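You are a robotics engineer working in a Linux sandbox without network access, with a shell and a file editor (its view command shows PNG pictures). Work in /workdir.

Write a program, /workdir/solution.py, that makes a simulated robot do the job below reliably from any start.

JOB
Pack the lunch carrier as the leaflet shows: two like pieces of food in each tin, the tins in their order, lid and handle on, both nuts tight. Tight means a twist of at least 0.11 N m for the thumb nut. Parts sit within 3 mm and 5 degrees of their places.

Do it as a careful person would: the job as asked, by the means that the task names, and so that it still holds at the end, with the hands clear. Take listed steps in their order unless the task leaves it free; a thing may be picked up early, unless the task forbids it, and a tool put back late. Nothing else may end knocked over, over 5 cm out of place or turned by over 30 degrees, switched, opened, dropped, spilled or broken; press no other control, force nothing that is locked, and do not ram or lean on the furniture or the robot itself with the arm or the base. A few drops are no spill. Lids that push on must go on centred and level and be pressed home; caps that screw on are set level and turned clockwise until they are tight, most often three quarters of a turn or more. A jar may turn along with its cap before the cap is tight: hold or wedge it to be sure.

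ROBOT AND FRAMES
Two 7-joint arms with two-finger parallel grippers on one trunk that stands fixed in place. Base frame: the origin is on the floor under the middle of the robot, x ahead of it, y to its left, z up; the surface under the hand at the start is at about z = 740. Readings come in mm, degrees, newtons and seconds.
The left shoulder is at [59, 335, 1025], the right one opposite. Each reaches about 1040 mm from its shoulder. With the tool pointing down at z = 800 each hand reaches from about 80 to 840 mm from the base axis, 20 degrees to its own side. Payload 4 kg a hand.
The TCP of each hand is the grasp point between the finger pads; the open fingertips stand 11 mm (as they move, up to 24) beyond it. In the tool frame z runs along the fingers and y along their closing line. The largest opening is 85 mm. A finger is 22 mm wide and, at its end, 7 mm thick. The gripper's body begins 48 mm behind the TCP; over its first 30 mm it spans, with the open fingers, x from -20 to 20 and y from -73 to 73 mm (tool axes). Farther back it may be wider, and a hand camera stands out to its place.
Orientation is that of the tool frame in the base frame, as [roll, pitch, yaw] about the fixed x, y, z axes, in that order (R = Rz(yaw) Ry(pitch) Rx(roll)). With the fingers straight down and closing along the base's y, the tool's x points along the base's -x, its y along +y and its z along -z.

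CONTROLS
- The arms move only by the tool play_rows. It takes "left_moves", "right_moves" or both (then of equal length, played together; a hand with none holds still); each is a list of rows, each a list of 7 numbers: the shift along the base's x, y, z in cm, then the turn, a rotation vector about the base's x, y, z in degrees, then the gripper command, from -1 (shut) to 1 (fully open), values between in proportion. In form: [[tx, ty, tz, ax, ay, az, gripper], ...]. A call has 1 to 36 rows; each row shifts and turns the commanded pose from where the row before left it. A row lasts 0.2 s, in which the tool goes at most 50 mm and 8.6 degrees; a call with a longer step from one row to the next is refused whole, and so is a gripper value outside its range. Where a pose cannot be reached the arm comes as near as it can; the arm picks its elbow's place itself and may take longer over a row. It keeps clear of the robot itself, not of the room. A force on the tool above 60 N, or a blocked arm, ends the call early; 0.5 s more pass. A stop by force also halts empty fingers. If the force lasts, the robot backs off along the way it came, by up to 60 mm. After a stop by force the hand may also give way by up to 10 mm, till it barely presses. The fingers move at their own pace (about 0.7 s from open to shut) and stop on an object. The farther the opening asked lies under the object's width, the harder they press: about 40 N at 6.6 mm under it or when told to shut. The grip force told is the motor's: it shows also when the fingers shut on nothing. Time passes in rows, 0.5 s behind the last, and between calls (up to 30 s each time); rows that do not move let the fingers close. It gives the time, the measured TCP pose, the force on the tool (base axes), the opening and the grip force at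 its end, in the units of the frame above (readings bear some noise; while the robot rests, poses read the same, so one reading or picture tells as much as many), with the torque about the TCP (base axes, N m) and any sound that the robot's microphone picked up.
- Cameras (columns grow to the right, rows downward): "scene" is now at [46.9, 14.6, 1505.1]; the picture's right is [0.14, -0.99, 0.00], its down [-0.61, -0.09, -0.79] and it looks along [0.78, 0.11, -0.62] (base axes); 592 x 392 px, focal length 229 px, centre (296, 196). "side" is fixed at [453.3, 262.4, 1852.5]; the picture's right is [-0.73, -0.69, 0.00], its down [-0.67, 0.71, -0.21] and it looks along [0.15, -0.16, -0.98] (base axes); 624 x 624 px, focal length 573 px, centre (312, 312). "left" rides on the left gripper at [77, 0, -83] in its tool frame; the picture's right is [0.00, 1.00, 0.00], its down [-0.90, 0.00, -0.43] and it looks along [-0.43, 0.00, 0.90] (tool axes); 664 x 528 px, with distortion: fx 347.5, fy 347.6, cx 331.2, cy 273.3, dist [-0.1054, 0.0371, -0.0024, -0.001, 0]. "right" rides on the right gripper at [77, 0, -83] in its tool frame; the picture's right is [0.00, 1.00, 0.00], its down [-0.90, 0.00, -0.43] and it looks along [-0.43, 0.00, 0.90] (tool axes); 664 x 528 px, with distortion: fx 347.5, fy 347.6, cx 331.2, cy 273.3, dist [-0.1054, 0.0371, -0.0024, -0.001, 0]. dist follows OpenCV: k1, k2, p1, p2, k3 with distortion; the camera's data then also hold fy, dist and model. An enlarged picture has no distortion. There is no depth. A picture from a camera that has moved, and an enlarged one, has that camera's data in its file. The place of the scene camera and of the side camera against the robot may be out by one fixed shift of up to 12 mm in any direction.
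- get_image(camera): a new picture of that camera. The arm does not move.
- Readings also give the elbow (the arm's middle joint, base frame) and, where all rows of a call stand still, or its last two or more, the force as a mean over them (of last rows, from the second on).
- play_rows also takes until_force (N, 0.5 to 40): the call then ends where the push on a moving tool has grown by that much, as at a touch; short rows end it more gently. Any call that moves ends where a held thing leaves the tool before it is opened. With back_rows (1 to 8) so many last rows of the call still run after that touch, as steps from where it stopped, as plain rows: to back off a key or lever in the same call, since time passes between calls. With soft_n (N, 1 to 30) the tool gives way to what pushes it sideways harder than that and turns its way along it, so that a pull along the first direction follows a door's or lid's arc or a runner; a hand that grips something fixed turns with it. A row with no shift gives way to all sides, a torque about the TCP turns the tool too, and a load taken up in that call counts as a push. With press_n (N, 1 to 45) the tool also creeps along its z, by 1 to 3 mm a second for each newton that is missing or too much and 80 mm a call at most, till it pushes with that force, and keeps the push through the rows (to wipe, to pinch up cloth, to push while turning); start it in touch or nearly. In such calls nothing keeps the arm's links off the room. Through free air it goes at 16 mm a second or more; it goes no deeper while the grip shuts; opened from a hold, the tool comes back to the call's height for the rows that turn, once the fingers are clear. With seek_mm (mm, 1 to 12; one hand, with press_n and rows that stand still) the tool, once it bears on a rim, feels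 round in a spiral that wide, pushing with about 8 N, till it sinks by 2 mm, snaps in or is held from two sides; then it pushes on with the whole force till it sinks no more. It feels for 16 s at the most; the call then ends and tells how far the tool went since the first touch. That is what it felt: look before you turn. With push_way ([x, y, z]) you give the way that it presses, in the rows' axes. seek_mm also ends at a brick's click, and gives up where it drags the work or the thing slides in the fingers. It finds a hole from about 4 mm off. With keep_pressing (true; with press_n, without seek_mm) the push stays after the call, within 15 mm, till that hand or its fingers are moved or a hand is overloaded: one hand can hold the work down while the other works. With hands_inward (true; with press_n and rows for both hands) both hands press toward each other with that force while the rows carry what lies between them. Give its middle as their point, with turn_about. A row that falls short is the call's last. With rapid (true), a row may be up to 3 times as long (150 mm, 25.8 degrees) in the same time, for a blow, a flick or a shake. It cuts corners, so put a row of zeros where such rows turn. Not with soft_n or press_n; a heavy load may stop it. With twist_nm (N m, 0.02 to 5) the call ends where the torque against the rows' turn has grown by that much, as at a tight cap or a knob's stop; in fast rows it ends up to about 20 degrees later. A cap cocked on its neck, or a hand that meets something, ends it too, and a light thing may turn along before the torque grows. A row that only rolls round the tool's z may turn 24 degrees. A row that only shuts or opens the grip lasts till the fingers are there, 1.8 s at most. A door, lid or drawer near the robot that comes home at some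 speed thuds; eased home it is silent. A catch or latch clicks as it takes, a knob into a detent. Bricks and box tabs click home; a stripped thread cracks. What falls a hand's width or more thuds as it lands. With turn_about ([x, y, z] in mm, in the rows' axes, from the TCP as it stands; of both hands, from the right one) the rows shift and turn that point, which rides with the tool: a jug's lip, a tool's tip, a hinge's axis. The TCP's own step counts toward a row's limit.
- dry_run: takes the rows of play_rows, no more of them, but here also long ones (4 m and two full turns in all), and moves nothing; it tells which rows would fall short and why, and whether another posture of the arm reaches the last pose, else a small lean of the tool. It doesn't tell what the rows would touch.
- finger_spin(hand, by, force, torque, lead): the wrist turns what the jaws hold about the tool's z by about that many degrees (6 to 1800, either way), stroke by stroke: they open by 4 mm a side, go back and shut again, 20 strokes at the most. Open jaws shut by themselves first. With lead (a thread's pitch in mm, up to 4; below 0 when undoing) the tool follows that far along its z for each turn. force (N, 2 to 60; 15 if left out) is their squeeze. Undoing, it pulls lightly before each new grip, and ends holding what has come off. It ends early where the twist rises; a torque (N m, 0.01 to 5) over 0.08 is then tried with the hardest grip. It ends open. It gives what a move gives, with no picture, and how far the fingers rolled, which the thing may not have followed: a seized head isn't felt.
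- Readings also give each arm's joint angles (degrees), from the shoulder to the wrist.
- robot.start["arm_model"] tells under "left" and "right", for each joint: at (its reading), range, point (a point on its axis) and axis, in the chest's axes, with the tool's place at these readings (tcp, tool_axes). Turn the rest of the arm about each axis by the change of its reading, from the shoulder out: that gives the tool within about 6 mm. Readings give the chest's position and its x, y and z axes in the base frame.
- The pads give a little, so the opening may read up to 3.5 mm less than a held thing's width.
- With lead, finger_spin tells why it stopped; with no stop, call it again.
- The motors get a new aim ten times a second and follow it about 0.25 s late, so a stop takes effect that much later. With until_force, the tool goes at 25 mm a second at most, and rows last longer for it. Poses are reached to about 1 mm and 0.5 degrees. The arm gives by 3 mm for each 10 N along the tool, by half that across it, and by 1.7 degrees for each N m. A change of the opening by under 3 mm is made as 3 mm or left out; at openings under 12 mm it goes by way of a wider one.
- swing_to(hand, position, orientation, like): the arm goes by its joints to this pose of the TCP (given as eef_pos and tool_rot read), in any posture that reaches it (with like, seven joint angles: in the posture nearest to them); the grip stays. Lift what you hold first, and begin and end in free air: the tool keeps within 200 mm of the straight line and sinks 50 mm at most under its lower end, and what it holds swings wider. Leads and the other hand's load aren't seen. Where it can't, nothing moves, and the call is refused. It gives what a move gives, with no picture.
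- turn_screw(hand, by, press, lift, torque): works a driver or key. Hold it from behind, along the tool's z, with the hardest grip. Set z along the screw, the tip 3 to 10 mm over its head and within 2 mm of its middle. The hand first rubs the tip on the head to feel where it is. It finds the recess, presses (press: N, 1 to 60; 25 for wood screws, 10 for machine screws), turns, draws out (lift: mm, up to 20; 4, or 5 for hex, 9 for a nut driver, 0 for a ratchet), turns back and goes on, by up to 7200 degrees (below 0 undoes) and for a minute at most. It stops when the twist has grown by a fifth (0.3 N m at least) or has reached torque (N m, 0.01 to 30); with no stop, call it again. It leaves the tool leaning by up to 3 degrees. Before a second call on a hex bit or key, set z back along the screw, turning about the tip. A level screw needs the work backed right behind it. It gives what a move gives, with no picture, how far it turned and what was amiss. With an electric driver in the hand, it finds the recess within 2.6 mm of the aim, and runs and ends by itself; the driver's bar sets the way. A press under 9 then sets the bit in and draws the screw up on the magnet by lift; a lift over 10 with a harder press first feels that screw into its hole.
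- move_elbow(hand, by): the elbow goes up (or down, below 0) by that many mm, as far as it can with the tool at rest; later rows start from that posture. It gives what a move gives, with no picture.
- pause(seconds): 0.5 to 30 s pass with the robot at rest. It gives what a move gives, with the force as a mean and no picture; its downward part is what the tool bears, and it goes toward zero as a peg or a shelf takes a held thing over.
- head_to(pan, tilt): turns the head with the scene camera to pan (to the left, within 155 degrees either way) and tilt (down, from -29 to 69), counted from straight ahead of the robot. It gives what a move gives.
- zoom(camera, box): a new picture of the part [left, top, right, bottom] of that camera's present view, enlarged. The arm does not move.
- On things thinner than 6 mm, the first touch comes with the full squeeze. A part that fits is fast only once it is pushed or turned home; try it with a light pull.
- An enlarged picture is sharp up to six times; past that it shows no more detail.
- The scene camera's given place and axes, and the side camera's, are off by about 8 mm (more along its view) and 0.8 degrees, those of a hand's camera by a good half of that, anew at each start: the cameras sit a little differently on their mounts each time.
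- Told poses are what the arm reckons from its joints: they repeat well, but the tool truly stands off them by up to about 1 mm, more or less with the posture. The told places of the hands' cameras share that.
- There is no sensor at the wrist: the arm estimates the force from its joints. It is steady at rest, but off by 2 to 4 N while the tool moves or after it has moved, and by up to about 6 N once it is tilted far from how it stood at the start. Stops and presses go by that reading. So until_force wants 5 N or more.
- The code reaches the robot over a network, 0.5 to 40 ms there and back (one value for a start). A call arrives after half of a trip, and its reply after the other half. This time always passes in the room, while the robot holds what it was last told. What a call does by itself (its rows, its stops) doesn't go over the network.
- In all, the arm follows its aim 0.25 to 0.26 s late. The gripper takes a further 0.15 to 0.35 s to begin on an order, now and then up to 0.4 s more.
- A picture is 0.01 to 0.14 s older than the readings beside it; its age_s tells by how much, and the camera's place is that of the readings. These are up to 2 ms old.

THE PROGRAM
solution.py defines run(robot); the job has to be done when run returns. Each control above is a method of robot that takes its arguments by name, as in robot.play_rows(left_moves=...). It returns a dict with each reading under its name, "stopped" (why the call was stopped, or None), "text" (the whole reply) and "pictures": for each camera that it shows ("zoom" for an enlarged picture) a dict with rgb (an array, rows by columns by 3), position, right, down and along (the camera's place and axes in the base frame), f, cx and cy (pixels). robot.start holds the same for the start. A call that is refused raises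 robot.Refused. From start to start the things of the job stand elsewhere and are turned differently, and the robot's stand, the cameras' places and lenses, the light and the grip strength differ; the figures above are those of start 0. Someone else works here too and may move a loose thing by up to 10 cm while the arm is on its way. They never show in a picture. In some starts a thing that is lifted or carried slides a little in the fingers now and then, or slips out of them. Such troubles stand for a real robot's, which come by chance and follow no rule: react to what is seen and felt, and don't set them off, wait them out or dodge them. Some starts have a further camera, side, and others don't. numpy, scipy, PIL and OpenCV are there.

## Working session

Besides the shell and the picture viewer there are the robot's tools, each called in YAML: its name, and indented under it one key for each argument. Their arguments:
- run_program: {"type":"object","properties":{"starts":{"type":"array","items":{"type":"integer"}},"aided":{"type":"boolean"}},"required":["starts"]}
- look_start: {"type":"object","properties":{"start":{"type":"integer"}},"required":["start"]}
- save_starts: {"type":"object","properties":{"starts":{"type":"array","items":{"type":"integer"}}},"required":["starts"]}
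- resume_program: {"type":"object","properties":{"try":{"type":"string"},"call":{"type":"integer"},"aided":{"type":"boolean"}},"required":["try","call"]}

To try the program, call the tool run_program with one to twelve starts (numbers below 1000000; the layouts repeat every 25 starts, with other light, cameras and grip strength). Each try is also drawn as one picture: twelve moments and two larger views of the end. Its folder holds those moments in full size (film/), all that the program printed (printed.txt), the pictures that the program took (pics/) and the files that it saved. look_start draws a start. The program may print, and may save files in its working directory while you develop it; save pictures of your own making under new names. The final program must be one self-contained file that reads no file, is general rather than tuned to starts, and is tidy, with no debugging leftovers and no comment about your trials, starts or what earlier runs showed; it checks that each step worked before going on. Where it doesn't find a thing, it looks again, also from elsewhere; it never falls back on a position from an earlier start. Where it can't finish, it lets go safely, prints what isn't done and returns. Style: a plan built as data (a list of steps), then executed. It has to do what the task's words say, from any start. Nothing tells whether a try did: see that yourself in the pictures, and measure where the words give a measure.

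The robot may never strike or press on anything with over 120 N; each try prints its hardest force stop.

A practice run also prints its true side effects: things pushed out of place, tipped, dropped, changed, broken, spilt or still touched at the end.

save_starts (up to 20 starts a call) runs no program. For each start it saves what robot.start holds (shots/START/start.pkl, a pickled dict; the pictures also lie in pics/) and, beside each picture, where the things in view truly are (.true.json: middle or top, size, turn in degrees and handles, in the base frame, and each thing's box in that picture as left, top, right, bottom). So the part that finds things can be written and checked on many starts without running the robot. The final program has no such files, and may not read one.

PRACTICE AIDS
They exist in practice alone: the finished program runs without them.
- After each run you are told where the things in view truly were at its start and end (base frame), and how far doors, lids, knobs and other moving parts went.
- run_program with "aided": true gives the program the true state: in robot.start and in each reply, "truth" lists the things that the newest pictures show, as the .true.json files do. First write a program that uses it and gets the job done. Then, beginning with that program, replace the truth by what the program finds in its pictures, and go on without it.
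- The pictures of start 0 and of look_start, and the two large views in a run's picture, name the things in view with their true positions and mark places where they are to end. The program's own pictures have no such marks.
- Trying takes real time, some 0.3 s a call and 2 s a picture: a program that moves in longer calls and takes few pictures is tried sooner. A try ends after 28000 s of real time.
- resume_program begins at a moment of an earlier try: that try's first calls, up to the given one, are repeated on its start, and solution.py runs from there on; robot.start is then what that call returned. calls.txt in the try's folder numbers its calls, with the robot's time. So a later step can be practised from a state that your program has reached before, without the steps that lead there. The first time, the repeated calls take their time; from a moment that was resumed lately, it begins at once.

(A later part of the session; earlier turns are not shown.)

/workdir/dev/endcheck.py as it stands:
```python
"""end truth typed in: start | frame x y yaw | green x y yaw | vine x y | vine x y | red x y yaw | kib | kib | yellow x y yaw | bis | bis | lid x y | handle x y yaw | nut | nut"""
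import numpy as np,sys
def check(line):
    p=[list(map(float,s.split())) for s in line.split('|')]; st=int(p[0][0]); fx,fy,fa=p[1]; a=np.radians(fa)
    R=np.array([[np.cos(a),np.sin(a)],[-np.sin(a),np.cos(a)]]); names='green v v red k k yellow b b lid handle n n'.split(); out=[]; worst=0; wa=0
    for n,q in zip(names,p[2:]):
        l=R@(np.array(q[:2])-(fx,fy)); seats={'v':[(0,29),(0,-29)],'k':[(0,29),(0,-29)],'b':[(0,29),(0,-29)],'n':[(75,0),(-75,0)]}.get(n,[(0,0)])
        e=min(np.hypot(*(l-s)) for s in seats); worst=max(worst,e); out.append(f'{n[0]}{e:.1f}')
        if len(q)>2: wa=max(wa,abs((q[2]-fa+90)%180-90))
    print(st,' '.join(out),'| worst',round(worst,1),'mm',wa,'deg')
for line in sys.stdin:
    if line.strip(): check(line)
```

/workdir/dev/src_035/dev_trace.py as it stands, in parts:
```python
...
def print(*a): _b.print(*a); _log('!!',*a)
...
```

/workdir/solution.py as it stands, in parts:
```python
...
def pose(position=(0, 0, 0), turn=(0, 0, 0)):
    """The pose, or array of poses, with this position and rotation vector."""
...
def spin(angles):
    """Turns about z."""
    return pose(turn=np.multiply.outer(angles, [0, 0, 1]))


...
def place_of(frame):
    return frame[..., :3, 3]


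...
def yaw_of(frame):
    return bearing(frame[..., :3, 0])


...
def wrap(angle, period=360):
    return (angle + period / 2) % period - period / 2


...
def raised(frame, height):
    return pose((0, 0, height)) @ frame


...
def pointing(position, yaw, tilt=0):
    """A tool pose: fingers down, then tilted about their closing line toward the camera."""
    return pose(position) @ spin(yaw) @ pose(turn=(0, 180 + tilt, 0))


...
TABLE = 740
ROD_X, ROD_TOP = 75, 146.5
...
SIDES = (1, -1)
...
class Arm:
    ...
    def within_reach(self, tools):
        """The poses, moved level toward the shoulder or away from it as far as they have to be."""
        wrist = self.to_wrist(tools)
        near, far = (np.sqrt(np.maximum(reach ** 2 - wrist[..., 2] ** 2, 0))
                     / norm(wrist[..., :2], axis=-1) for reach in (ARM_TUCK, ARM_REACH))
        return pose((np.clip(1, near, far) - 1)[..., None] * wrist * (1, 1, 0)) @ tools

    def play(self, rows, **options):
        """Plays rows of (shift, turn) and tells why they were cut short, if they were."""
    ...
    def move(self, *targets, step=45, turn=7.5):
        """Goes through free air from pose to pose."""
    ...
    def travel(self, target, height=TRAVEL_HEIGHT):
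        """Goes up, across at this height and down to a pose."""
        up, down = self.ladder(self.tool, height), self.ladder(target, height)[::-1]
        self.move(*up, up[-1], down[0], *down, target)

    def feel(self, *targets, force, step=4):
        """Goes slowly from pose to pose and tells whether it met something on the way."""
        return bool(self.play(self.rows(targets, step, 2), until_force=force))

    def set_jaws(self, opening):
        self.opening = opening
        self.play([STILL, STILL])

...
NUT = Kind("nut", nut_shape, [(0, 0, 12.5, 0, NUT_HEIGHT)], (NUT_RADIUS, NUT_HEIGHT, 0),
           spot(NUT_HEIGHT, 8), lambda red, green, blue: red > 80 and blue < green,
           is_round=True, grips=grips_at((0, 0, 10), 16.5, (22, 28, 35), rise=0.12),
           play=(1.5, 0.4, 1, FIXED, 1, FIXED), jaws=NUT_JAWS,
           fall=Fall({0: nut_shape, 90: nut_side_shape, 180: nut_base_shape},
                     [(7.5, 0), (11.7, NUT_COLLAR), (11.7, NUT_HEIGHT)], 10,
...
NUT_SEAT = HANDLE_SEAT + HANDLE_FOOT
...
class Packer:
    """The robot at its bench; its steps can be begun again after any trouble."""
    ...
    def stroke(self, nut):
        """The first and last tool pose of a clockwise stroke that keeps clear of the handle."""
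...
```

run_program:
  starts: [98,99,100,101,102,103,104,105,106,107,108,109]

```text
start 98: the program ran to its end; ended at 1371 s after 1004 calls; force stops 0; side effects: none; picture: runs/039_start98/film.png
truly, at the start (base frame, mm): carrier frame middle [722.0, 94.0, 813.0], turned 176.0 degrees; green tin middle [558.0, 308.0, 760.0], turned -32.0 degrees; stuffed vine leaf middle [536.0, -292.0, 755.0], turned -8.0 degrees; stuffed vine leaf middle [601.0, -139.0, 755.0], turned 32.0 degrees; red tin middle [610.0, 551.0, 760.0], turned 5.0 degrees; kibbeh dome middle [531.0, -142.0, 757.0], turned -88.0 degrees; kibbeh dome middle [604.0, -214.0, 757.0], turned 72.0 degrees; yellow tin middle [790.0, 279.0, 760.0], turned 89.0 degrees; semolina biscuit middle [534.0, -217.0, 755.0], turned -48.0 degrees; semolina biscuit middle [606.0, -289.0, 755.0], turned 112.0 degrees; carrier lid middle [754.0, -102.0, 754.0], turned -99.0 degrees; carrier handle middle [834.0, -275.0, 771.0], turned -78.0 degrees; thumb nut middle [529.0, 87.0, 748.0], turned 61.0 degrees; thumb nut middle [868.0, -25.0, 748.0], turned -6.0 degrees; blue platter middle [569.0, -216.0, 746.0], turned -88.0 degrees
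truly, at the end (base frame, mm): carrier frame middle [630.0, 60.0, 813.0], turned -122.0 degrees; green tin middle [630.0, 60.0, 767.0], turned 58.0 degrees; stuffed vine leaf middle [604.0, 75.0, 762.0], turned -85.0 degrees; stuffed vine leaf middle [656.0, 45.0, 762.0], turned 31.0 degrees; red tin middle [630.0, 60.0, 807.0], turned -122.0 degrees; kibbeh dome middle [654.0, 45.0, 804.0], turned 15.0 degrees; kibbeh dome middle [605.0, 76.0, 804.0], turned 28.0 degrees; yellow tin middle [631.0, 60.0, 847.0], turned 58.0 degrees; semolina biscuit middle [656.0, 45.0, 842.0], turned -50.0 degrees; semolina biscuit middle [606.0, 75.0, 842.0], turned 110.0 degrees; carrier lid middle [631.0, 61.0, 875.0], turned -86.0 degrees; carrier handle middle [630.0, 60.0, 902.0], turned -122.0 degrees; thumb nut middle [590.0, -4.0, 883.0], turned 26.0 degrees; thumb nut middle [670.0, 123.0, 883.0], turned -111.0 degrees; blue platter middle [569.0, -216.0, 746.0], turned -88.0 degrees
The lunch carrier is packed.

start 99: the program ran to its end; ended at 1334 s after 985 calls; force stops 0; side effects: none; picture: runs/039_start99/film.png
truly, at the start (base frame, mm): carrier frame middle [732.0, 99.0, 813.0], turned -84.0 degrees; green tin middle [641.0, 306.0, 760.0], turned -74.0 degrees; stuffed vine leaf middle [575.0, -220.0, 755.0], turned -8.0 degrees; stuffed vine leaf middle [640.0, -68.0, 755.0], turned 32.0 degrees; red tin middle [738.0, 573.0, 760.0], turned 28.0 degrees; kibbeh dome middle [570.0, -71.0, 757.0], turned -88.0 degrees; kibbeh dome middle [642.0, -143.0, 757.0], turned 72.0 degrees; yellow tin middle [810.0, 347.0, 760.0], turned -97.0 degrees; semolina biscuit middle [572.0, -145.0, 755.0], turned -48.0 degrees; semolina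 biscuit middle [644.0, -218.0, 755.0], turned 112.0 degrees; carrier lid middle [799.0, -108.0, 754.0], turned 29.0 degrees; carrier handle middle [877.0, -252.0, 771.0], turned -13.0 degrees; thumb nut middle [550.0, 84.0, 748.0], turned 152.0 degrees; thumb nut middle [624.0, 82.0, 748.0], turned -102.0 degrees; blue platter middle [607.0, -144.0, 746.0], turned -88.0 degrees
truly, at the end (base frame, mm): carrier frame middle [620.0, 117.0, 813.0], turned -109.0 degrees; green tin middle [619.0, 116.0, 767.0], turned -109.0 degrees; stuffed vine leaf middle [647.0, 106.0, 762.0], turned 4.0 degrees; stuffed vine leaf middle [592.0, 126.0, 762.0], turned 44.0 degrees; red tin middle [620.0, 117.0, 807.0], turned -109.0 degrees; kibbeh dome middle [593.0, 127.0, 804.0], turned -63.0 degrees; kibbeh dome middle [648.0, 107.0, 804.0], turned 82.0 degrees; yellow tin middle [621.0, 117.0, 847.0], turned -109.0 degrees; semolina biscuit middle [593.0, 127.0, 842.0], turned -37.0 degrees; semolina biscuit middle [649.0, 107.0, 842.0], turned 42.0 degrees; carrier lid middle [620.0, 118.0, 875.0], turned 54.0 degrees; carrier handle middle [620.0, 118.0, 902.0], turned 72.0 degrees; thumb nut middle [596.0, 46.0, 883.0], turned -163.0 degrees; thumb nut middle [645.0, 188.0, 883.0], turned 165.0 degrees; blue platter middle [607.0, -144.0, 746.0], turned -88.0 degrees
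pack the yellow tin: the left arm stopped in row 7 (left hand): the held thing left the tool; the commanded pose is now the measured one
The lunch carrier is packed.

start 100: the program ran to its end; ended at 1402 s after 1034 calls; force stops 0; side effects: none; picture: runs/039_start100/film.png
truly, at the start (base frame, mm): carrier frame middle [735.0, 100.0, 813.0], turned -90.0 degrees; green tin middle [587.0, 306.0, 760.0], turned -75.0 degrees; stuffed vine leaf middle [575.0, -245.0, 755.0], turned -10.0 degrees; stuffed vine leaf middle [645.0, -95.0, 755.0], turned 30.0 degrees; red tin middle [618.0, 531.0, 760.0], turned 19.0 degrees; kibbeh dome middle [575.0, -95.0, 757.0], turned -90.0 degrees; kibbeh dome middle [645.0, -170.0, 757.0], turned 70.0 degrees; yellow tin middle [836.0, 301.0, 760.0], turned -78.0 degrees; semolina biscuit middle [575.0, -170.0, 755.0], turned -50.0 degrees; semolina biscuit middle [645.0, -245.0, 755.0], turned 110.0 degrees; carrier lid middle [827.0, -78.0, 754.0], turned 79.0 degrees; carrier handle middle [854.0, -225.0, 771.0], turned -28.0 degrees; thumb nut middle [706.0, 338.0, 748.0], turned -123.0 degrees; thumb nut middle [619.0, 68.0, 748.0], turned -17.0 degrees; blue platter middle [610.0, -170.0, 746.0], turned -90.0 degrees
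truly, at the end (base frame, mm): carrier frame middle [609.0, 94.0, 813.0], turned -112.0 degrees; green tin middle [608.0, 93.0, 767.0], turned -112.0 degrees; stuffed vine leaf middle [634.0, 83.0, 762.0], turned -77.0 degrees; stuffed vine leaf middle [581.0, 103.0, 762.0], turned -22.0 degrees; red tin middle [609.0, 93.0, 807.0], turned -112.0 degrees; kibbeh dome middle [582.0, 104.0, 804.0], turned -82.0 degrees; kibbeh dome middle [635.0, 83.0, 804.0], turned 82.0 degrees; yellow tin middle [609.0, 93.0, 847.0], turned -112.0 degrees; semolina biscuit middle [582.0, 104.0, 842.0], turned -39.0 degrees; semolina biscuit middle [635.0, 82.0, 842.0], turned 116.0 degrees; carrier lid middle [610.0, 93.0, 875.0], turned 102.0 degrees; carrier handle middle [609.0, 94.0, 902.0], turned 69.0 degrees; thumb nut middle [581.0, 24.0, 883.0], turned -116.0 degrees; thumb nut middle [637.0, 163.0, 883.0], turned -105.0 degrees; blue platter middle [610.0, -170.0, 746.0], turned -90.0 degrees
The lunch carrier is packed.

start 101: the program ran to its end; ended at 1329 s after 1010 calls; force stops 0; side effects: none; picture: runs/039_start101/film.png
truly, at the start (base frame, mm): carrier frame middle [721.0, 180.0, 813.0], turned -61.0 degrees; green tin middle [574.0, 401.0, 760.0], turned -85.0 degrees; stuffed vine leaf middle [555.0, -178.0, 755.0], turned -12.0 degrees; stuffed vine leaf middle [629.0, -30.0, 755.0], turned 28.0 degrees; red tin middle [690.0, 658.0, 760.0], turned -162.0 degrees; kibbeh dome middle [560.0, -28.0, 757.0], turned -92.0 degrees; kibbeh dome middle [627.0, -105.0, 757.0], turned 68.0 degrees; yellow tin middle [747.0, 434.0, 760.0], turned -108.0 degrees; semolina biscuit middle [557.0, -103.0, 755.0], turned -52.0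 degrees; semolina biscuit middle [625.0, -180.0, 755.0], turned 108.0 degrees; carrier lid middle [849.0, -28.0, 754.0], turned -88.0 degrees; carrier handle middle [848.0, -189.0, 771.0], turned -164.0 degrees; thumb nut middle [576.0, 101.0, 748.0], turned -66.0 degrees; thumb nut middle [556.0, 171.0, 748.0], turned 121.0 degrees; blue platter middle [592.0, -104.0, 746.0], turned -92.0 degrees
truly, at the end (base frame, mm): carrier frame middle [585.0, 164.0, 813.0], turned -107.0 degrees; green tin middle [584.0, 164.0, 767.0], turned 73.0 degrees; stuffed vine leaf middle [613.0, 155.0, 762.0], turned 16.0 degrees; stuffed vine leaf middle [557.0, 172.0, 762.0], turned 41.0 degrees; red tin middle [586.0, 164.0, 807.0], turned 73.0 degrees; kibbeh dome middle [558.0, 172.0, 804.0], turned -79.0 degrees; kibbeh dome middle [613.0, 156.0, 804.0], turned 92.0 degrees; yellow tin middle [586.0, 164.0, 847.0], turned 73.0 degrees; semolina biscuit middle [559.0, 172.0, 842.0], turned -39.0 degrees; semolina biscuit middle [614.0, 156.0, 842.0], turned 135.0 degrees; carrier lid middle [586.0, 163.0, 875.0], turned -60.0 degrees; carrier handle middle [586.0, 165.0, 902.0], turned -107.0 degrees; thumb nut middle [608.0, 236.0, 883.0], turned -157.0 degrees; thumb nut middle [563.0, 93.0, 883.0], turned 171.0 degrees; blue platter middle [592.0, -104.0, 746.0], turned -92.0 degrees
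pack the kibbeh: the kibbeh does not sit right
The lunch carrier is packed.

start 102: the program ran to its end; ended at 1383 s after 1029 calls; force stops 0; side effects: none; picture: runs/039_start102/film.png
truly, at the start (base frame, mm): carrier frame middle [661.0, 85.0, 813.0], turned -94.0 degrees; green tin middle [562.0, 278.0, 760.0], turned -92.0 degrees; stuffed vine leaf middle [509.0, -240.0, 755.0], turned -22.0 degrees; stuffed vine leaf middle [609.0, -108.0, 755.0], turned 18.0 degrees; red tin middle [741.0, 512.0, 760.0], turned -111.0 degrees; kibbeh dome middle [541.0, -94.0, 757.0], turned -102.0 degrees; kibbeh dome middle [593.0, -182.0, 757.0], turned 58.0 degrees; yellow tin middle [771.0, 290.0, 760.0], turned -110.0 degrees; semolina biscuit middle [525.0, -167.0, 755.0], turned -62.0 degrees; semolina biscuit middle [577.0, -255.0, 755.0], turned 98.0 degrees; carrier lid middle [760.0, -94.0, 754.0], turned -104.0 degrees; carrier handle middle [775.0, -271.0, 771.0], turned -10.0 degrees; thumb nut middle [553.0, 64.0, 748.0], turned -42.0 degrees; thumb nut middle [519.0, 126.0, 748.0], turned 8.0 degrees; blue platter middle [559.0, -174.0, 746.0], turned -102.0 degrees
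truly, at the end (base frame, mm): carrier frame middle [601.0, 98.0, 813.0], turned -120.0 degrees; green tin middle [600.0, 98.0, 767.0], turned -120.0 degrees; stuffed vine leaf middle [626.0, 83.0, 762.0], turned -7.0 degrees; stuffed vine leaf middle [575.0, 112.0, 762.0], turned 34.0 degrees; red tin middle [601.0, 97.0, 807.0], turned 60.0 degrees; kibbeh dome middle [577.0, 111.0, 804.0], turned -89.0 degrees; kibbeh dome middle [626.0, 83.0, 804.0], turned 81.0 degrees; yellow tin middle [601.0, 98.0, 847.0], turned 59.0 degrees; semolina biscuit middle [576.0, 113.0, 842.0], turned -44.0 degrees; semolina biscuit middle [625.0, 82.0, 842.0], turned 109.0 degrees; carrier lid middle [602.0, 98.0, 875.0], turned -89.0 degrees; carrier handle middle [601.0, 99.0, 902.0], turned 60.0 degrees; thumb nut middle [639.0, 163.0, 883.0], turned -167.0 degrees; thumb nut middle [563.0, 33.0, 883.0], turned 18.0 degrees; blue platter middle [559.0, -174.0, 746.0], turned -102.0 degrees
pack the kibbeh: the kibbeh does not sit right
pack the yellow tin: the left arm stopped in row 4 (left hand): the held thing left the tool; the commanded pose is now the measured one
pack the yellow tin: the left arm stopped in row 2 (left hand): the held thing left the tool; the commanded pose is now the measured one
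The lunch carrier is packed.

start 103: the program ran to its end; ended at 1405 s after 1041 calls; force stops 0; side effects: none; picture: runs/039_start103/film.png
truly, at the start (base frame, mm): carrier frame middle [779.0, 191.0, 813.0], turned -168.0 degrees; green tin middle [580.0, 438.0, 760.0], turned -86.0 degrees; stuffed vine leaf middle [608.0, -140.0, 755.0], turned 1.0 degrees; stuffed vine leaf middle [649.0, 20.0, 755.0], turned 41.0 degrees; red tin middle [709.0, 641.0, 760.0], turned 149.0 degrees; kibbeh dome middle [581.0, 7.0, 757.0], turned -79.0 degrees; kibbeh dome middle [663.0, -54.0, 757.0], turned 81.0 degrees; yellow tin middle [788.0, 422.0, 760.0], turned -88.0 degrees; semolina biscuit middle [594.0, -67.0, 755.0], turned -39.0 degrees; semolina biscuit middle [677.0, -128.0, 755.0], turned 121.0 degrees; carrier lid middle [841.0, 2.0, 754.0], turned -145.0 degrees; carrier handle middle [625.0, -253.0, 771.0], turned 169.0 degrees; thumb nut middle [619.0, 134.0, 748.0], turned 92.0 degrees; thumb nut middle [595.0, 263.0, 748.0], turned -7.0 degrees; blue platter middle [629.0, -60.0, 746.0], turned -79.0 degrees
truly, at the end (base frame, mm): carrier frame middle [595.0, 202.0, 813.0], turned -118.0 degrees; green tin middle [595.0, 203.0, 767.0], turned -117.0 degrees; stuffed vine leaf middle [620.0, 188.0, 762.0], turned -12.0 degrees; stuffed vine leaf middle [569.0, 216.0, 762.0], turned 43.0 degrees; red tin middle [597.0, 202.0, 807.0], turned -118.0 degrees; kibbeh dome middle [571.0, 216.0, 804.0], turned -77.0 degrees; kibbeh dome middle [623.0, 189.0, 804.0], turned 79.0 degrees; yellow tin middle [596.0, 203.0, 847.0], turned -118.0 degrees; semolina biscuit middle [570.0, 217.0, 842.0], turned -53.0 degrees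; semolina biscuit middle [621.0, 189.0, 842.0], turned 125.0 degrees; carrier lid middle [596.0, 203.0, 875.0], turned -129.0 degrees; carrier handle middle [596.0, 202.0, 902.0], turned -118.0 degrees; thumb nut middle [630.0, 269.0, 883.0], turned 41.0 degrees; thumb nut middle [561.0, 136.0, 883.0], turned 19.0 degrees
pack the kibbeh: the kibbeh does not sit right
The lunch carrier is packed.

start 104: the program ran to its end; ended at 1300 s after 964 calls; force stops 0; side effects: none; picture: runs/039_start104/film.png
truly, at the start (base frame, mm): carrier frame middle [697.0, 290.0, 813.0], turned 109.0 degrees; green tin middle [530.0, 391.0, 760.0], turned 92.0 degrees; stuffed vine leaf middle [510.0, -95.0, 755.0], turned -14.0 degrees; stuffed vine leaf middle [589.0, 50.0, 755.0], turned 26.0 degrees; red tin middle [639.0, 697.0, 760.0], turned -154.0 degrees; kibbeh dome middle [519.0, 55.0, 757.0], turned -94.0 degrees; kibbeh dome middle [584.0, -25.0, 757.0], turned 66.0 degrees; yellow tin middle [712.0, 499.0, 760.0], turned -174.0 degrees; semolina biscuit middle [514.0, -20.0, 755.0], turned -54.0 degrees; semolina biscuit middle [580.0, -99.0, 755.0], turned 106.0 degrees; carrier lid middle [786.0, 40.0, 754.0], turned -98.0 degrees; carrier handle middle [727.0, -173.0, 771.0], turned -135.0 degrees; thumb nut middle [557.0, 179.0, 748.0], turned -47.0 degrees; thumb nut middle [836.0, 186.0, 748.0], turned 142.0 degrees; blue platter middle [549.0, -22.0, 746.0], turned -94.0 degrees
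truly, at the end (base frame, mm): carrier frame middle [540.0, 248.0, 813.0], turned 81.0 degrees; green tin middle [539.0, 247.0, 767.0], turned -99.0 degrees; stuffed vine leaf middle [568.0, 243.0, 762.0], turned 21.0 degrees; stuffed vine leaf middle [512.0, 252.0, 762.0], turned 62.0 degrees; red tin middle [540.0, 248.0, 807.0], turned 81.0 degrees; kibbeh dome middle [511.0, 252.0, 804.0], turned -57.0 degrees; kibbeh dome middle [569.0, 243.0, 804.0], turned 87.0 degrees; yellow tin middle [540.0, 249.0, 847.0], turned 81.0 degrees; semolina biscuit middle [511.0, 253.0, 842.0], turned -18.0 degrees; semolina biscuit middle [569.0, 245.0, 842.0], turned 143.0 degrees; carrier lid middle [539.0, 249.0, 875.0], turned -93.0 degrees; carrier handle middle [540.0, 249.0, 902.0], turned -99.0 degrees; thumb nut middle [552.0, 322.0, 883.0], turned -166.0 degrees; thumb nut middle [528.0, 174.0, 883.0], turned 170.0 degrees
The lunch carrier is packed.

start 105: the program ran to its end; ended at 1177 s after 822 calls; force stops 0; side effects: lc nut0 on the floor; picture: runs/039_start105/film.png
truly, at the start (base frame, mm): carrier frame middle [734.0, 169.0, 813.0], turned -8.0 degrees; green tin middle [600.0, 350.0, 760.0], turned -87.0 degrees; stuffed vine leaf middle [569.0, -179.0, 755.0], turned -4.0 degrees; stuffed vine leaf middle [624.0, -23.0, 755.0], turned 36.0 degrees; red tin middle [694.0, 558.0, 760.0], turned 95.0 degrees; kibbeh dome middle [554.0, -30.0, 757.0], turned -84.0 degrees; kibbeh dome middle [632.0, -97.0, 757.0], turned 76.0 degrees; yellow tin middle [775.0, 353.0, 760.0], turned -80.0 degrees; semolina biscuit middle [562.0, -104.0, 755.0], turned -44.0 degrees; semolina biscuit middle [639.0, -172.0, 755.0],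 turned 116.0 degrees; carrier lid middle [783.0, -51.0, 754.0], turned 165.0 degrees; carrier handle middle [639.0, -301.0, 771.0], turned 9.0 degrees; thumb nut middle [577.0, 521.0, 748.0], turned -161.0 degrees; thumb nut middle [738.0, -161.0, 748.0], turned -42.0 degrees; blue platter middle [597.0, -101.0, 746.0], turned -84.0 degrees
truly, at the end (base frame, mm): carrier frame middle [584.0, 152.0, 813.0], turned 67.0 degrees; green tin middle [584.0, 153.0, 767.0], turned 67.0 degrees; stuffed vine leaf middle [558.0, 163.0, 762.0], turned 4.0 degrees; stuffed vine leaf middle [612.0, 141.0, 762.0], turned -32.0 degrees; red tin middle [584.0, 151.0, 807.0], turned 67.0 degrees; kibbeh dome middle [611.0, 139.0, 804.0], turned -153.0 degrees; kibbeh dome middle [558.0, 162.0, 804.0], turned 84.0 degrees; yellow tin middle [584.0, 152.0, 847.0], turned 67.0 degrees; semolina biscuit middle [611.0, 141.0, 842.0], turned -37.0 degrees; semolina biscuit middle [558.0, 162.0, 842.0], turned 48.0 degrees; carrier lid middle [584.0, 151.0, 875.0], turned -172.0 degrees; carrier handle middle [584.0, 152.0, 902.0], turned 67.0 degrees; thumb nut middle [-423.0, 259.0, 8.0], turned 173.0 degrees; thumb nut middle [555.0, 82.0, 883.0], turned 95.0 degrees; blue platter middle [597.0, -101.0, 746.0], turned -84.0 degrees
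pack the nut: the left arm stopped in row 15 (left hand): the held thing left the tool; the commanded pose is now the measured one
pack the nut: the nut is not to be seen
pack the nut: the nut is not to be seen
pack the nut: the nut is not to be seen
pack the nut: the nut is not to be seen
pack the nut: the nut is not to be seen
pack the nut: the nut is not to be seen
pack the nut: the nut is not to be seen
Not done: pack the nut; run the second nut down; tighten both nuts; take the hands away

start 106: the program ran to its end; ended at 1380 s after 1024 calls; force stops 0; side effects: none; picture: runs/039_start106/film.png
truly, at the start (base frame, mm): carrier frame middle [717.0, 183.0, 813.0], turned 157.0 degrees; green tin middle [621.0, 417.0, 760.0], turned -77.0 degrees; stuffed vine leaf middle [575.0, -145.0, 755.0], turned -10.0 degrees; stuffed vine leaf middle [645.0, 5.0, 755.0], turned 30.0 degrees; red tin middle [686.0, 677.0, 760.0], turned -135.0 degrees; kibbeh dome middle [575.0, 5.0, 757.0], turned -90.0 degrees; kibbeh dome middle [645.0, -70.0, 757.0], turned 70.0 degrees; yellow tin middle [788.0, 417.0, 760.0], turned -83.0 degrees; semolina biscuit middle [575.0, -70.0, 755.0], turned -50.0 degrees; semolina biscuit middle [645.0, -145.0, 755.0], turned 110.0 degrees; carrier lid middle [816.0, -12.0, 754.0], turned -100.0 degrees; carrier handle middle [860.0, -161.0, 771.0], turned -144.0 degrees; thumb nut middle [536.0, 155.0, 748.0], turned -39.0 degrees; thumb nut middle [566.0, 100.0, 748.0], turned 45.0 degrees; blue platter middle [610.0, -70.0, 746.0], turned -90.0 degrees
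truly, at the end (base frame, mm): carrier frame middle [595.0, 190.0, 813.0], turned 75.0 degrees; green tin middle [594.0, 189.0, 767.0], turned -105.0 degrees; stuffed vine leaf middle [623.0, 182.0, 762.0], turned 7.0 degrees; stuffed vine leaf middle [567.0, 196.0, 762.0], turned 46.0 degrees; red tin middle [595.0, 189.0, 807.0], turned 75.0 degrees; kibbeh dome middle [567.0, 198.0, 804.0], turned -74.0 degrees; kibbeh dome middle [622.0, 182.0, 804.0], turned 92.0 degrees; yellow tin middle [595.0, 190.0, 847.0], turned -105.0 degrees; semolina biscuit middle [567.0, 198.0, 842.0], turned -34.0 degrees; semolina biscuit middle [624.0, 183.0, 842.0], turned 124.0 degrees; carrier lid middle [596.0, 190.0, 875.0], turned -84.0 degrees; carrier handle middle [595.0, 191.0, 902.0], turned -105.0 degrees; thumb nut middle [614.0, 262.0, 883.0], turned -137.0 degrees; thumb nut middle [576.0, 117.0, 883.0], turned 69.0 degrees; blue platter middle [610.0, -70.0, 746.0], turned -90.0 degrees
pack the kibbeh: the left arm stopped in row 4 (left hand): the held thing left the tool; the commanded pose is now the measured one
The lunch carrier is packed.

start 107: the program ran to its end; ended at 1310 s after 996 calls; force stops 0; side effects: none; picture: runs/039_start107/film.png
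truly, at the start (base frame, mm): carrier frame middle [626.0, 124.0, 813.0], turned -178.0 degrees; green tin middle [559.0, 377.0, 760.0], turned 2.0 degrees; stuffed vine leaf middle [502.0, -238.0, 755.0], turned -16.0 degrees; stuffed vine leaf middle [588.0, -96.0, 755.0], turned 24.0 degrees; red tin middle [750.0, 505.0, 760.0], turned -89.0 degrees; kibbeh dome middle [518.0, -89.0, 757.0], turned -96.0 degrees; kibbeh dome middle [580.0, -171.0, 757.0], turned 64.0 degrees; yellow tin middle [735.0, 294.0, 760.0], turned -94.0 degrees; semolina biscuit middle [510.0, -163.0, 755.0], turned -56.0 degrees; semolina biscuit middle [571.0, -245.0, 755.0], turned 104.0 degrees; carrier lid middle [726.0, -34.0, 754.0], turned -171.0 degrees; carrier handle middle [780.0, -308.0, 771.0], turned 50.0 degrees; thumb nut middle [494.0, 49.0, 748.0], turned -84.0 degrees; thumb nut middle [797.0, 135.0, 748.0], turned 59.0 degrees; blue platter middle [545.0, -167.0, 746.0], turned -96.0 degrees
truly, at the end (base frame, mm): carrier frame middle [605.0, 107.0, 813.0], turned -116.0 degrees; green tin middle [604.0, 107.0, 767.0], turned 65.0 degrees; stuffed vine leaf middle [630.0, 93.0, 762.0], turned 5.0 degrees; stuffed vine leaf middle [579.0, 119.0, 762.0], turned 42.0 degrees; red tin middle [604.0, 107.0, 807.0], turned -115.0 degrees; kibbeh dome middle [578.0, 119.0, 804.0], turned -77.0 degrees; kibbeh dome middle [630.0, 95.0, 804.0], turned 83.0 degrees; yellow tin middle [605.0, 107.0, 847.0], turned -116.0 degrees; semolina biscuit middle [581.0, 119.0, 842.0], turned -37.0 degrees; semolina biscuit middle [632.0, 94.0, 842.0], turned 127.0 degrees; carrier lid middle [605.0, 108.0, 875.0], turned -167.0 degrees; carrier handle middle [605.0, 107.0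, 902.0], turned 64.0 degrees; thumb nut middle [572.0, 40.0, 883.0], turned -42.0 degrees; thumb nut middle [637.0, 175.0, 883.0], turned -55.0 degrees; blue platter middle [545.0, -167.0, 746.0], turned -96.0 degrees
pack the nut: the left arm stopped in row 4 (left hand): the held thing left the tool; the commanded pose is now the measured one
The lunch carrier is packed.

start 108: the program ran to its end; ended at 1497 s after 1092 calls; force stops 0; side effects: none; picture: runs/039_start108/film.png
truly, at the start (base frame, mm): carrier frame middle [673.0, 164.0, 813.0], turned -89.0 degrees; green tin middle [530.0, 364.0, 760.0], turned -95.0 degrees; stuffed vine leaf middle [533.0, -149.0, 755.0], turned -10.0 degrees; stuffed vine leaf middle [603.0, 0.0, 755.0], turned 30.0 degrees; red tin middle [618.0, 594.0, 760.0], turned -130.0 degrees; kibbeh dome middle [533.0, 1.0, 757.0], turned -90.0 degrees; kibbeh dome middle [603.0, -75.0, 757.0], turned 70.0 degrees; yellow tin middle [730.0, 370.0, 760.0], turned -95.0 degrees; semolina biscuit middle [533.0, -74.0, 755.0], turned -50.0 degrees; semolina biscuit middle [603.0, -150.0, 755.0], turned 110.0 degrees; carrier lid middle [760.0, -43.0, 754.0], turned -81.0 degrees; carrier handle middle [646.0, -315.0, 771.0], turned -22.0 degrees; thumb nut middle [550.0, 203.0, 748.0], turned 38.0 degrees; thumb nut middle [784.0, 157.0, 748.0], turned 97.0 degrees; blue platter middle [568.0, -74.0, 746.0], turned -90.0 degrees
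truly, at the end (base frame, mm): carrier frame middle [548.0, 191.0, 813.0], turned -108.0 degrees; green tin middle [547.0, 191.0, 767.0], turned 72.0 degrees; stuffed vine leaf middle [574.0, 181.0, 762.0], turned 2.0 degrees; stuffed vine leaf middle [520.0, 200.0, 762.0], turned 42.0 degrees; red tin middle [549.0, 191.0, 807.0], turned 72.0 degrees; kibbeh dome middle [521.0, 200.0, 804.0], turned -79.0 degrees; kibbeh dome middle [576.0, 181.0, 804.0], turned 81.0 degrees; yellow tin middle [548.0, 192.0, 847.0], turned 72.0 degrees; semolina biscuit middle [521.0, 201.0, 842.0], turned -39.0 degrees; semolina biscuit middle [576.0, 182.0, 842.0], turned 136.0 degrees; carrier lid middle [548.0, 192.0, 875.0], turned -55.0 degrees; carrier handle middle [549.0, 191.0, 902.0], turned 72.0 degrees; thumb nut middle [571.0, 262.0, 883.0], turned -164.0 degrees; thumb nut middle [525.0, 120.0, 883.0], turned 109.0 degrees; blue platter middle [568.0, -74.0, 746.0], turned -90.0 degrees
draw the carrier near: the left arm stopped in row 4 (left hand): the held thing left the tool; the commanded pose is now the measured one
pack the nut: the left arm stopped in row 12 (left hand): the held thing left the tool; the commanded pose is now the measured one
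The lunch carrier is packed.

start 109: the program ran to its end; ended at 1229 s after 929 calls; force stops 0; side effects: none; picture: runs/039_start109/film.png
truly, at the start (base frame, mm): carrier frame middle [683.0, 192.0, 813.0], turned -87.0 degrees; green tin middle [504.0, 419.0, 760.0], turned 89.0 degrees; stuffed vine leaf middle [519.0, -152.0, 755.0], turned -6.0 degrees; stuffed vine leaf middle [578.0, 3.0, 755.0], turned 34.0 degrees; red tin middle [688.0, 624.0, 760.0], turned 128.0 degrees; kibbeh dome middle [508.0, -2.0, 757.0], turned -86.0 degrees; kibbeh dome middle [583.0, -72.0, 757.0], turned 74.0 degrees; yellow tin middle [693.0, 411.0, 760.0], turned -89.0 degrees; semolina biscuit middle [513.0, -77.0, 755.0], turned -46.0 degrees; semolina biscuit middle [588.0, -147.0, 755.0], turned 114.0 degrees; carrier lid middle [773.0, -6.0, 754.0], turned -41.0 degrees; carrier handle middle [813.0, -185.0, 771.0], turned -167.0 degrees; thumb nut middle [821.0, 240.0, 748.0], turned -16.0 degrees; thumb nut middle [521.0, 197.0, 748.0], turned -43.0 degrees; blue platter middle [548.0, -75.0, 746.0], turned -86.0 degrees
truly, at the end (base frame, mm): carrier frame middle [526.0, 188.0, 813.0], turned -109.0 degrees; green tin middle [525.0, 187.0, 767.0], turned -109.0 degrees; stuffed vine leaf middle [552.0, 178.0, 762.0], turned 110.0 degrees; stuffed vine leaf middle [499.0, 197.0, 762.0], turned 44.0 degrees; red tin middle [527.0, 187.0, 807.0], turned 71.0 degrees; kibbeh dome middle [499.0, 197.0, 804.0], turned -150.0 degrees; kibbeh dome middle [554.0, 179.0, 804.0], turned 85.0 degrees; yellow tin middle [526.0, 188.0, 847.0], turned 71.0 degrees; semolina biscuit middle [499.0, 197.0, 842.0], turned -35.0 degrees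; semolina biscuit middle [554.0, 179.0, 842.0], turned 125.0 degrees; carrier lid middle [527.0, 187.0, 875.0], turned -30.0 degrees; carrier handle middle [527.0, 188.0, 902.0], turned -109.0 degrees; thumb nut middle [502.0, 117.0, 883.0], turned -19.0 degrees; thumb nut middle [551.0, 259.0, 883.0], turned -53.0 degrees; blue platter middle [548.0, -75.0, 746.0], turned -86.0 degrees
The lunch carrier is packed.
```

```bash
cd /workdir && cp solution.py dev/solution_039.py && cp -r src dev/src_039 && python3 dev/endcheck.py <<'EOF'
98|630 60 -122|630 60 58|604 75|656 45|630 60 -122|654 45|605 76|631 60 58|656 45|606 75|631 61|630 60 -122|590 -4|670 123
99|620 117 -109|619 116 -109|647 106|592 126|620 117 -109|593 127|648 107|621 117 -109|593 127|649 107|620 118|620 118 72|596 46|645 188
100|609 94 -112|608 93 -112|634 83|581 103|609 93 -112|582 104|635 83|609 93 -112|582 104|635 82|610 93|609 94 69|581 24|637 163
101|585 164 -107|584 164 73|613 155|557 172|586 164 73|558 172|613 156|586 164 73|559 172|614 156|586 163|586 165 -107|608 236|563 93
102|601 98 -120|600 98 -120|626 83|575 112|601 97 60|577 111|626 83|601 98 59|576 113|625 82|602 98|601 99 60|639 163|563 33
103|595 202 -118|595 203 -117|620 188|569 216|597 202 -118|571 216|623 189|596 203 -118|570 217|621 189|596 203|596 202 -118|630 269|561 136
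104|540 248 81|539 247 -99|568 243|512 252|540 248 81|511 252|569 243|540 249 81|511 253|569 245|539 249|540 249 -99|552 322|528 174
106|595 190 75|594 189 -105|623 182|567 196|595 189 75|567 198|622 182|595 190 -105|567 198|624 183|596 190|595 191 -105|614 262|576 117
107|605 107 -116|604 107 65|630 93|579 119|604 107 -115|578 119|630 95|605 107 -116|581 119|632 94|605 108|605 107 64|572 40|637 175
108|548 191 -108|547 191 72|574 181|520 200|549 191 72|521 200|576 181|548 192 72|521 201|576 182|548 192|549 191 72|571 262|525 120
109|526 188 -109|525 187 -109|552 178|499 197|527 187 71|499 197|554 179|526 188 71|499 197|554 179|527 187|527 188 -109|502 117|551 259
EOF
grep -n swing runs/039_start105/calls.txt | cut -d: -f2 | head -6 | tr '\n' ';'; echo; awk '{print $1,$2,$4}' runs/039_start105/calls.txt | awk '$1>585 && $1<660' | awk '{printf "%s:%d%s ", $1,$2,substr($3,1,1)}'
```

```text
98 g0.0 v1.5 v1.5 r0.0 k0.7 k0.8 y1.0 b1.5 b0.7 l1.4 h0.0 n0.5 n0.7 | worst 1.5 mm 0 deg
99 g1.4 v1.6 v0.7 r0.0 k0.7 k0.8 y1.0 b0.7 b1.7 l1.0 h1.0 n0.4 n0.6 | worst 1.7 mm 1.0 deg
100 g1.4 v1.9 v2.2 r1.0 k0.9 k0.9 y1.0 b0.9 b1.4 l1.4 h0.0 n0.5 n0.5 | worst 2.2 mm 1.0 deg
101 g1.0 v0.6 v0.5 r1.0 k0.9 k0.5 y1.0 b1.8 b1.4 l1.4 h1.4 n1.1 n0.7 | worst 1.8 mm 0 deg
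102 g1.0 v0.5 v1.0 r1.0 k1.9 k0.5 y0.0 b0.5 b1.9 l1.0 h1.0 n0.5 n0.5 | worst 1.9 mm 1.0 deg
103 g1.0 v0.7 v0.6 r2.0 k1.7 k2.5 y1.4 b1.5 b0.7 l1.4 h1.0 n0.8 n1.2 | worst 2.5 mm 1.0 deg
104 g1.4 v0.8 v0.8 r0.0 k0.6 k0.6 y1.0 b0.6 b1.6 l1.4 h1.0 n0.3 n0.3 | worst 1.6 mm 0 deg
106 g1.4 v0.5 v1.5 r1.0 k0.5 k1.1 y0.0 b0.5 b1.1 l1.0 h1.0 n0.6 n0.7 | worst 1.5 mm 0 deg
107 g1.0 v1.7 v0.7 r1.0 k1.2 k1.3 y0.0 b2.2 b1.0 l1.0 h0.0 n0.4 n1.1 | worst 2.2 mm 1.0 deg
108 g1.0 v1.9 v0.4 r1.0 k0.6 k1.1 y1.0 b1.2 b0.4 l1.0 h1.0 n0.4 n0.4 | worst 1.9 mm 0 deg
109 g1.4 v1.5 v0.6 r1.4 k0.6 k0.7 y0.0 b0.6 b0.7 l1.4 h1.0 n0.4 n0.6 | worst 1.5 mm 0 deg
2 10.4 s swing_to;4 18.9 s swing_to;570 786.7 s swing_to;580 802.5 s swing_to;582 804.2 s swing_to;606 842.7 s swing_to;
586:807g 587:809p 588:809g 589:811p 590:811g 591:815p 592:817p 593:817g 594:819p 595:819g 596:821p 597:821g 598:823p 599:823g 600:825p 601:825g 602:827p 603:827g 604:837p 605:839p 606:842s 607:845p 608:845g 609:848p 610:848g 611:850p 612:850g 613:853p 614:853g 615:856p 616:858s 617:859p 618:860s 619:862p 620:862g 621:864p 622:864g 623:866p 624:866g 625:868p 626:868g 627:871p 628:873p 629:873g 630:875p 631:875g 632:877p 633:877g 634:879p 635:879g 636:881p 637:881g 638:883p 639:883g 640:893p 641:894p 642:898s 643:901p 644:901g 645:903p 646:904g 647:906p 648:906g 649:909p 650:909g 651:912p 652:914s 653:915p 654:916s 655:917p 656:917g 657:919p 658:919g 659:921p 
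```

View /workdir/runs/039_start105/film.png

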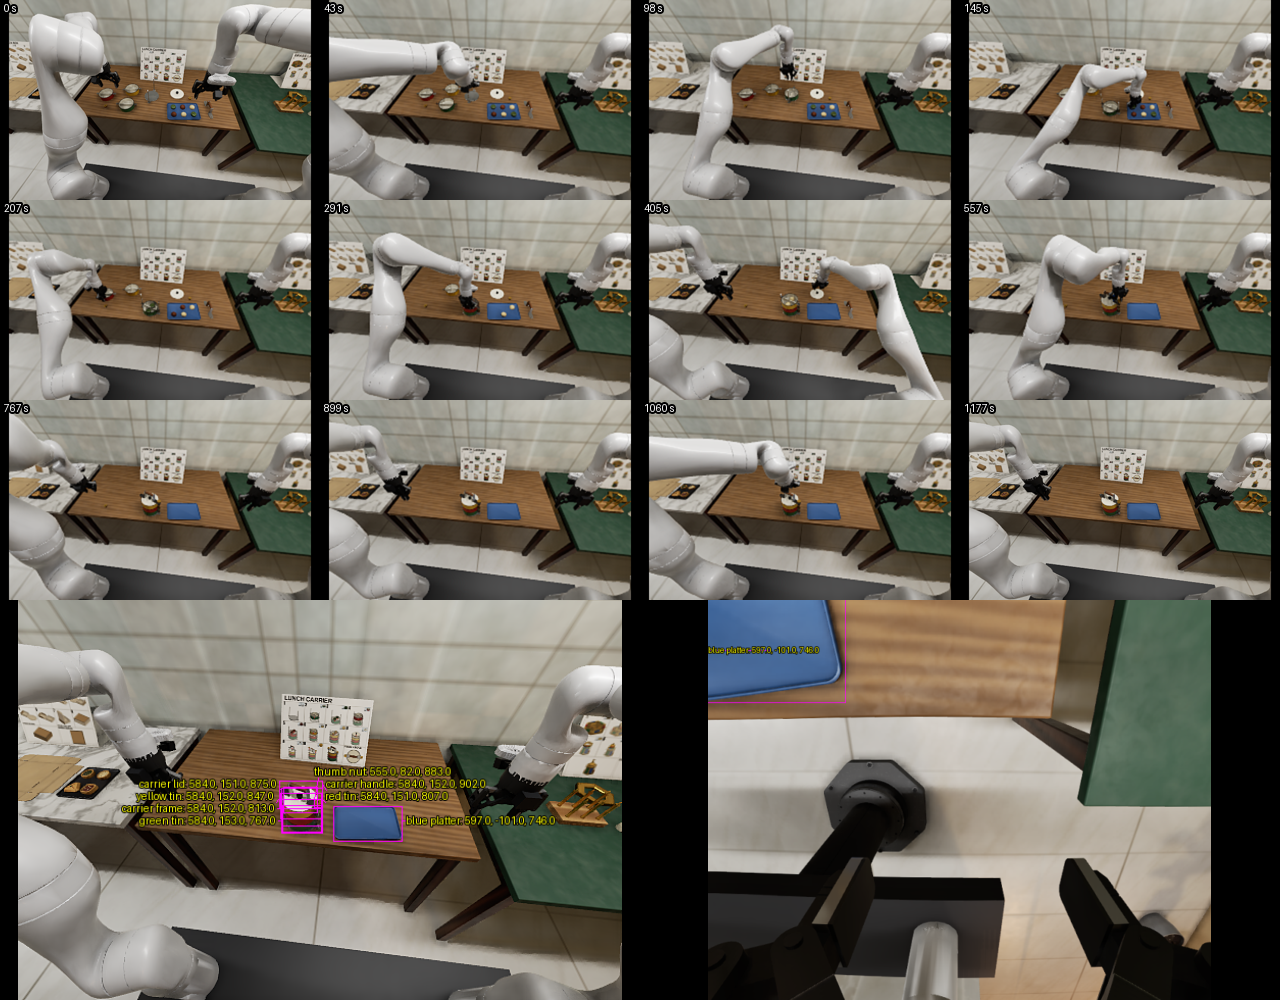

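```bash
cd /workdir && cat > dev/x_probe.py <<'EOF'


def run(robot):
    p = Packer(robot); arm = p.turner; b = p.bench; p.helper.is_parked = True
    def truth(cam):
        T = {}
        for t in robot.get_image(camera=cam)['truth']: T.setdefault(t['name'], []).append(t)
        return T
    T = truth('scene'); c = T['carrier frame'][0]
    b.carrier.frame = pose((*c['centre'][:2], TABLE), (0, 0, c['yaw']))
    arm.opening = 33
    for side, nut in zip(SIDES, [t for t in b.parts if t.kind is NUT]):
        arm.travel(arm.within_reach(pointing(place_of(b.carrier.frame) + (-40, 0, 290), 180)))
        T = truth('left'); c = T['carrier frame'][0]
        want = place_of(b.carrier.frame @ pose((ROD_X * side, 0, 143)))
        n = min(T['thumb nut'], key=lambda t: norm(want - t['centre']))
        nut.frame = pose((*n['centre'][:2], TABLE + NUT_SEAT))
        first = p.stroke(nut)[0] @ spin(15)
        arm.travel(raised(first, 25)); arm.feel(first, force=7)
        def rel():
            T = truth('left'); c = (T.get('carrier frame') or T['carrier handle'])[0]
            n = min(T['thumb nut'], key=lambda t: norm(place_of(arm.tool) - t['centre']))
            return np.array([n['yaw'] - c['yaw'], c['yaw']])
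        arm.set_jaws(18); zero = rel(); out = []
        for limit in (0.12, 0.15, 0.2):
            stopped = arm.play([[0, 0, 0, 0, 0, -2]] * 6, twist_nm=limit)
            d = wrap(rel() - zero)
            out.append(f'{limit} N m {"reached" if stopped else "not reached"}, nut on rod {-d[0]:.0f} deg, carrier {-d[1]:.0f} deg')
        print('nut', side, '; '.join(out))
        arm.set_jaws(33); arm.move(raised(arm.tool, 60))
EOF
cp dev/solution_039.py solution.py && cat dev/x_probe.py >> solution.py && python3 -m py_compile solution.py; rm -rf __pycache__; for s in 100 101 102 103 104 106 107 108 109; do echo -n "$s:$(tail -1 runs/039_start$s/calls.txt | cut -d' ' -f1) "; done
```

```text
100:1034 101:1010 102:1029 103:1041 104:964 106:1024 107:996 108:1092 109:929 
```

resume_program:
  try: "039_start109"
  call: 929
  aided: true

```text
start 109: the program ran to its end; ended at 1263 s after 29 calls; force stops 0; side effects: none; picture: runs/040_start109/film.png
truly, at the start (base frame, mm): carrier frame middle [683.0, 192.0, 813.0], turned -87.0 degrees; green tin middle [504.0, 419.0, 760.0], turned 89.0 degrees; stuffed vine leaf middle [519.0, -152.0, 755.0], turned -6.0 degrees; stuffed vine leaf middle [578.0, 3.0, 755.0], turned 34.0 degrees; red tin middle [688.0, 624.0, 760.0], turned 128.0 degrees; kibbeh dome middle [508.0, -2.0, 757.0], turned -86.0 degrees; kibbeh dome middle [583.0, -72.0, 757.0], turned 74.0 degrees; yellow tin middle [693.0, 411.0, 760.0], turned -89.0 degrees; semolina biscuit middle [513.0, -77.0, 755.0], turned -46.0 degrees; semolina biscuit middle [588.0, -147.0, 755.0], turned 114.0 degrees; carrier lid middle [773.0, -6.0, 754.0], turned -41.0 degrees; carrier handle middle [813.0, -185.0, 771.0], turned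 -167.0 degrees; thumb nut middle [821.0, 240.0, 748.0], turned -16.0 degrees; thumb nut middle [521.0, 197.0, 748.0], turned -43.0 degrees; blue platter middle [548.0, -75.0, 746.0], turned -86.0 degrees
truly, at the end (base frame, mm): carrier frame middle [526.0, 188.0, 813.0], turned -109.0 degrees; green tin middle [526.0, 187.0, 767.0], turned -109.0 degrees; stuffed vine leaf middle [552.0, 178.0, 762.0], turned 110.0 degrees; stuffed vine leaf middle [499.0, 197.0, 762.0], turned 44.0 degrees; red tin middle [527.0, 187.0, 807.0], turned 71.0 degrees; kibbeh dome middle [499.0, 197.0, 804.0], turned -150.0 degrees; kibbeh dome middle [554.0, 178.0, 804.0], turned 85.0 degrees; yellow tin middle [526.0, 188.0, 847.0], turned 71.0 degrees; semolina biscuit middle [499.0, 197.0, 842.0], turned -35.0 degrees; semolina biscuit middle [554.0, 179.0, 842.0], turned 125.0 degrees; carrier lid middle [527.0, 187.0, 875.0], turned -30.0 degrees; carrier handle middle [527.0, 188.0, 902.0], turned -109.0 degrees; thumb nut middle [502.0, 117.0, 883.0], turned -19.0 degrees; thumb nut middle [551.0, 259.0, 883.0], turned -53.0 degrees; blue platter middle [548.0, -75.0, 746.0], turned -86.0 degrees
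nut 1 0.12 N m reached, nut on rod -0 deg, carrier -0 deg; 0.15 N m reached, nut on rod -0 deg, carrier -0 deg; 0.2 N m reached, nut on rod -0 deg, carrier -0 deg
nut -1 0.12 N m reached, nut on rod -0 deg, carrier -0 deg; 0.15 N m reached, nut on rod -0 deg, carrier -0 deg; 0.2 N m reached, nut on rod -0 deg, carrier -0 deg
```

```bash
cd /workdir && python3 - <<'EOF'
s=open('dev/x_probe.py').read()
i=s.index("        arm.set_jaws(18); zero")
s=s[:i]+'''        def push(limit):
            yaw = yaw_of(arm.tool); stopped = arm.play([[0, 0, 0, 0, 0, -2]] * 4, twist_nm=limit)
            return f'{limit}:{"stop" if stopped else "free"} hand {wrap(yaw - yaw_of(arm.tool)):.1f}'
        control = [push(limit) for limit in (0.15, 0.2)]
        arm.move(first); arm.set_jaws(18); zero = rel(); out = []
        for limit in (0.15, 0.15, 0.2, 0.2, 0.3):
            text = push(limit); d = wrap(rel() - zero)
            out.append(f'{text} nut {-d[0]:.0f} carrier {-d[1]:.0f}')
        print('nut', side, 'open:', ', '.join(control), '| held:', '; '.join(out))
        arm.set_jaws(33); arm.move(raised(arm.tool, 60))
'''
open('dev/x_probe.py','w').write(s)
EOF
cp dev/solution_039.py solution.py && cat dev/x_probe.py >> solution.py && python3 -m py_compile solution.py; rm -rf __pycache__
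```

```text
(no output)
```

resume_program:
  try: "039_start109"
  call: 929
  aided: true

```text
start 109: the program ran to its end; ended at 1275 s after 43 calls; force stops 0; side effects: none; picture: runs/041_start109/film.png
truly, at the start (base frame, mm): carrier frame middle [683.0, 192.0, 813.0], turned -87.0 degrees; green tin middle [504.0, 419.0, 760.0], turned 89.0 degrees; stuffed vine leaf middle [519.0, -152.0, 755.0], turned -6.0 degrees; stuffed vine leaf middle [578.0, 3.0, 755.0], turned 34.0 degrees; red tin middle [688.0, 624.0, 760.0], turned 128.0 degrees; kibbeh dome middle [508.0, -2.0, 757.0], turned -86.0 degrees; kibbeh dome middle [583.0, -72.0, 757.0], turned 74.0 degrees; yellow tin middle [693.0, 411.0, 760.0], turned -89.0 degrees; semolina biscuit middle [513.0, -77.0, 755.0], turned -46.0 degrees; semolina biscuit middle [588.0, -147.0, 755.0], turned 114.0 degrees; carrier lid middle [773.0, -6.0, 754.0], turned -41.0 degrees; carrier handle middle [813.0, -185.0, 771.0], turned -167.0 degrees; thumb nut middle [821.0, 240.0, 748.0], turned -16.0 degrees; thumb nut middle [521.0, 197.0, 748.0], turned -43.0 degrees; blue platter middle [548.0, -75.0, 746.0], turned -86.0 degrees
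truly, at the end (base frame, mm): carrier frame middle [526.0, 188.0, 813.0], turned -109.0 degrees; green tin middle [525.0, 187.0, 767.0], turned -109.0 degrees; red tin middle [527.0, 187.0, 807.0], turned 71.0 degrees; yellow tin middle [526.0, 188.0, 847.0], turned 71.0 degrees; carrier lid middle [527.0, 187.0, 875.0], turned -30.0 degrees; carrier handle middle [527.0, 188.0, 902.0], turned -109.0 degrees; thumb nut middle [502.0, 117.0, 883.0], turned -20.0 degrees; thumb nut middle [551.0, 259.0, 883.0], turned -53.0 degrees; blue platter middle [548.0, -75.0, 746.0], turned -86.0 degrees
nut 1 open: 0.15:free hand 7.9, 0.2:free hand 7.8 | held: 0.15:stop hand 3.6 nut -0 carrier -0; 0.15:stop hand 0.2 nut -0 carrier -0; 0.2:stop hand 0.4 nut -0 carrier -0; 0.2:stop hand 0.2 nut -0 carrier -0; 0.3:free hand 7.7 nut 1 carrier -0
nut -1 open: 0.15:free hand 8.4, 0.2:free hand 7.8 | held: 0.15:stop hand 0.5 nut -0 carrier -0; 0.15:stop hand 0.3 nut -0 carrier -0; 0.2:stop hand 0.9 nut -0 carrier -0; 0.2:stop hand 1.4 nut -0 carrier -0; 0.3:free hand 7.5 nut -0 carrier -0
```

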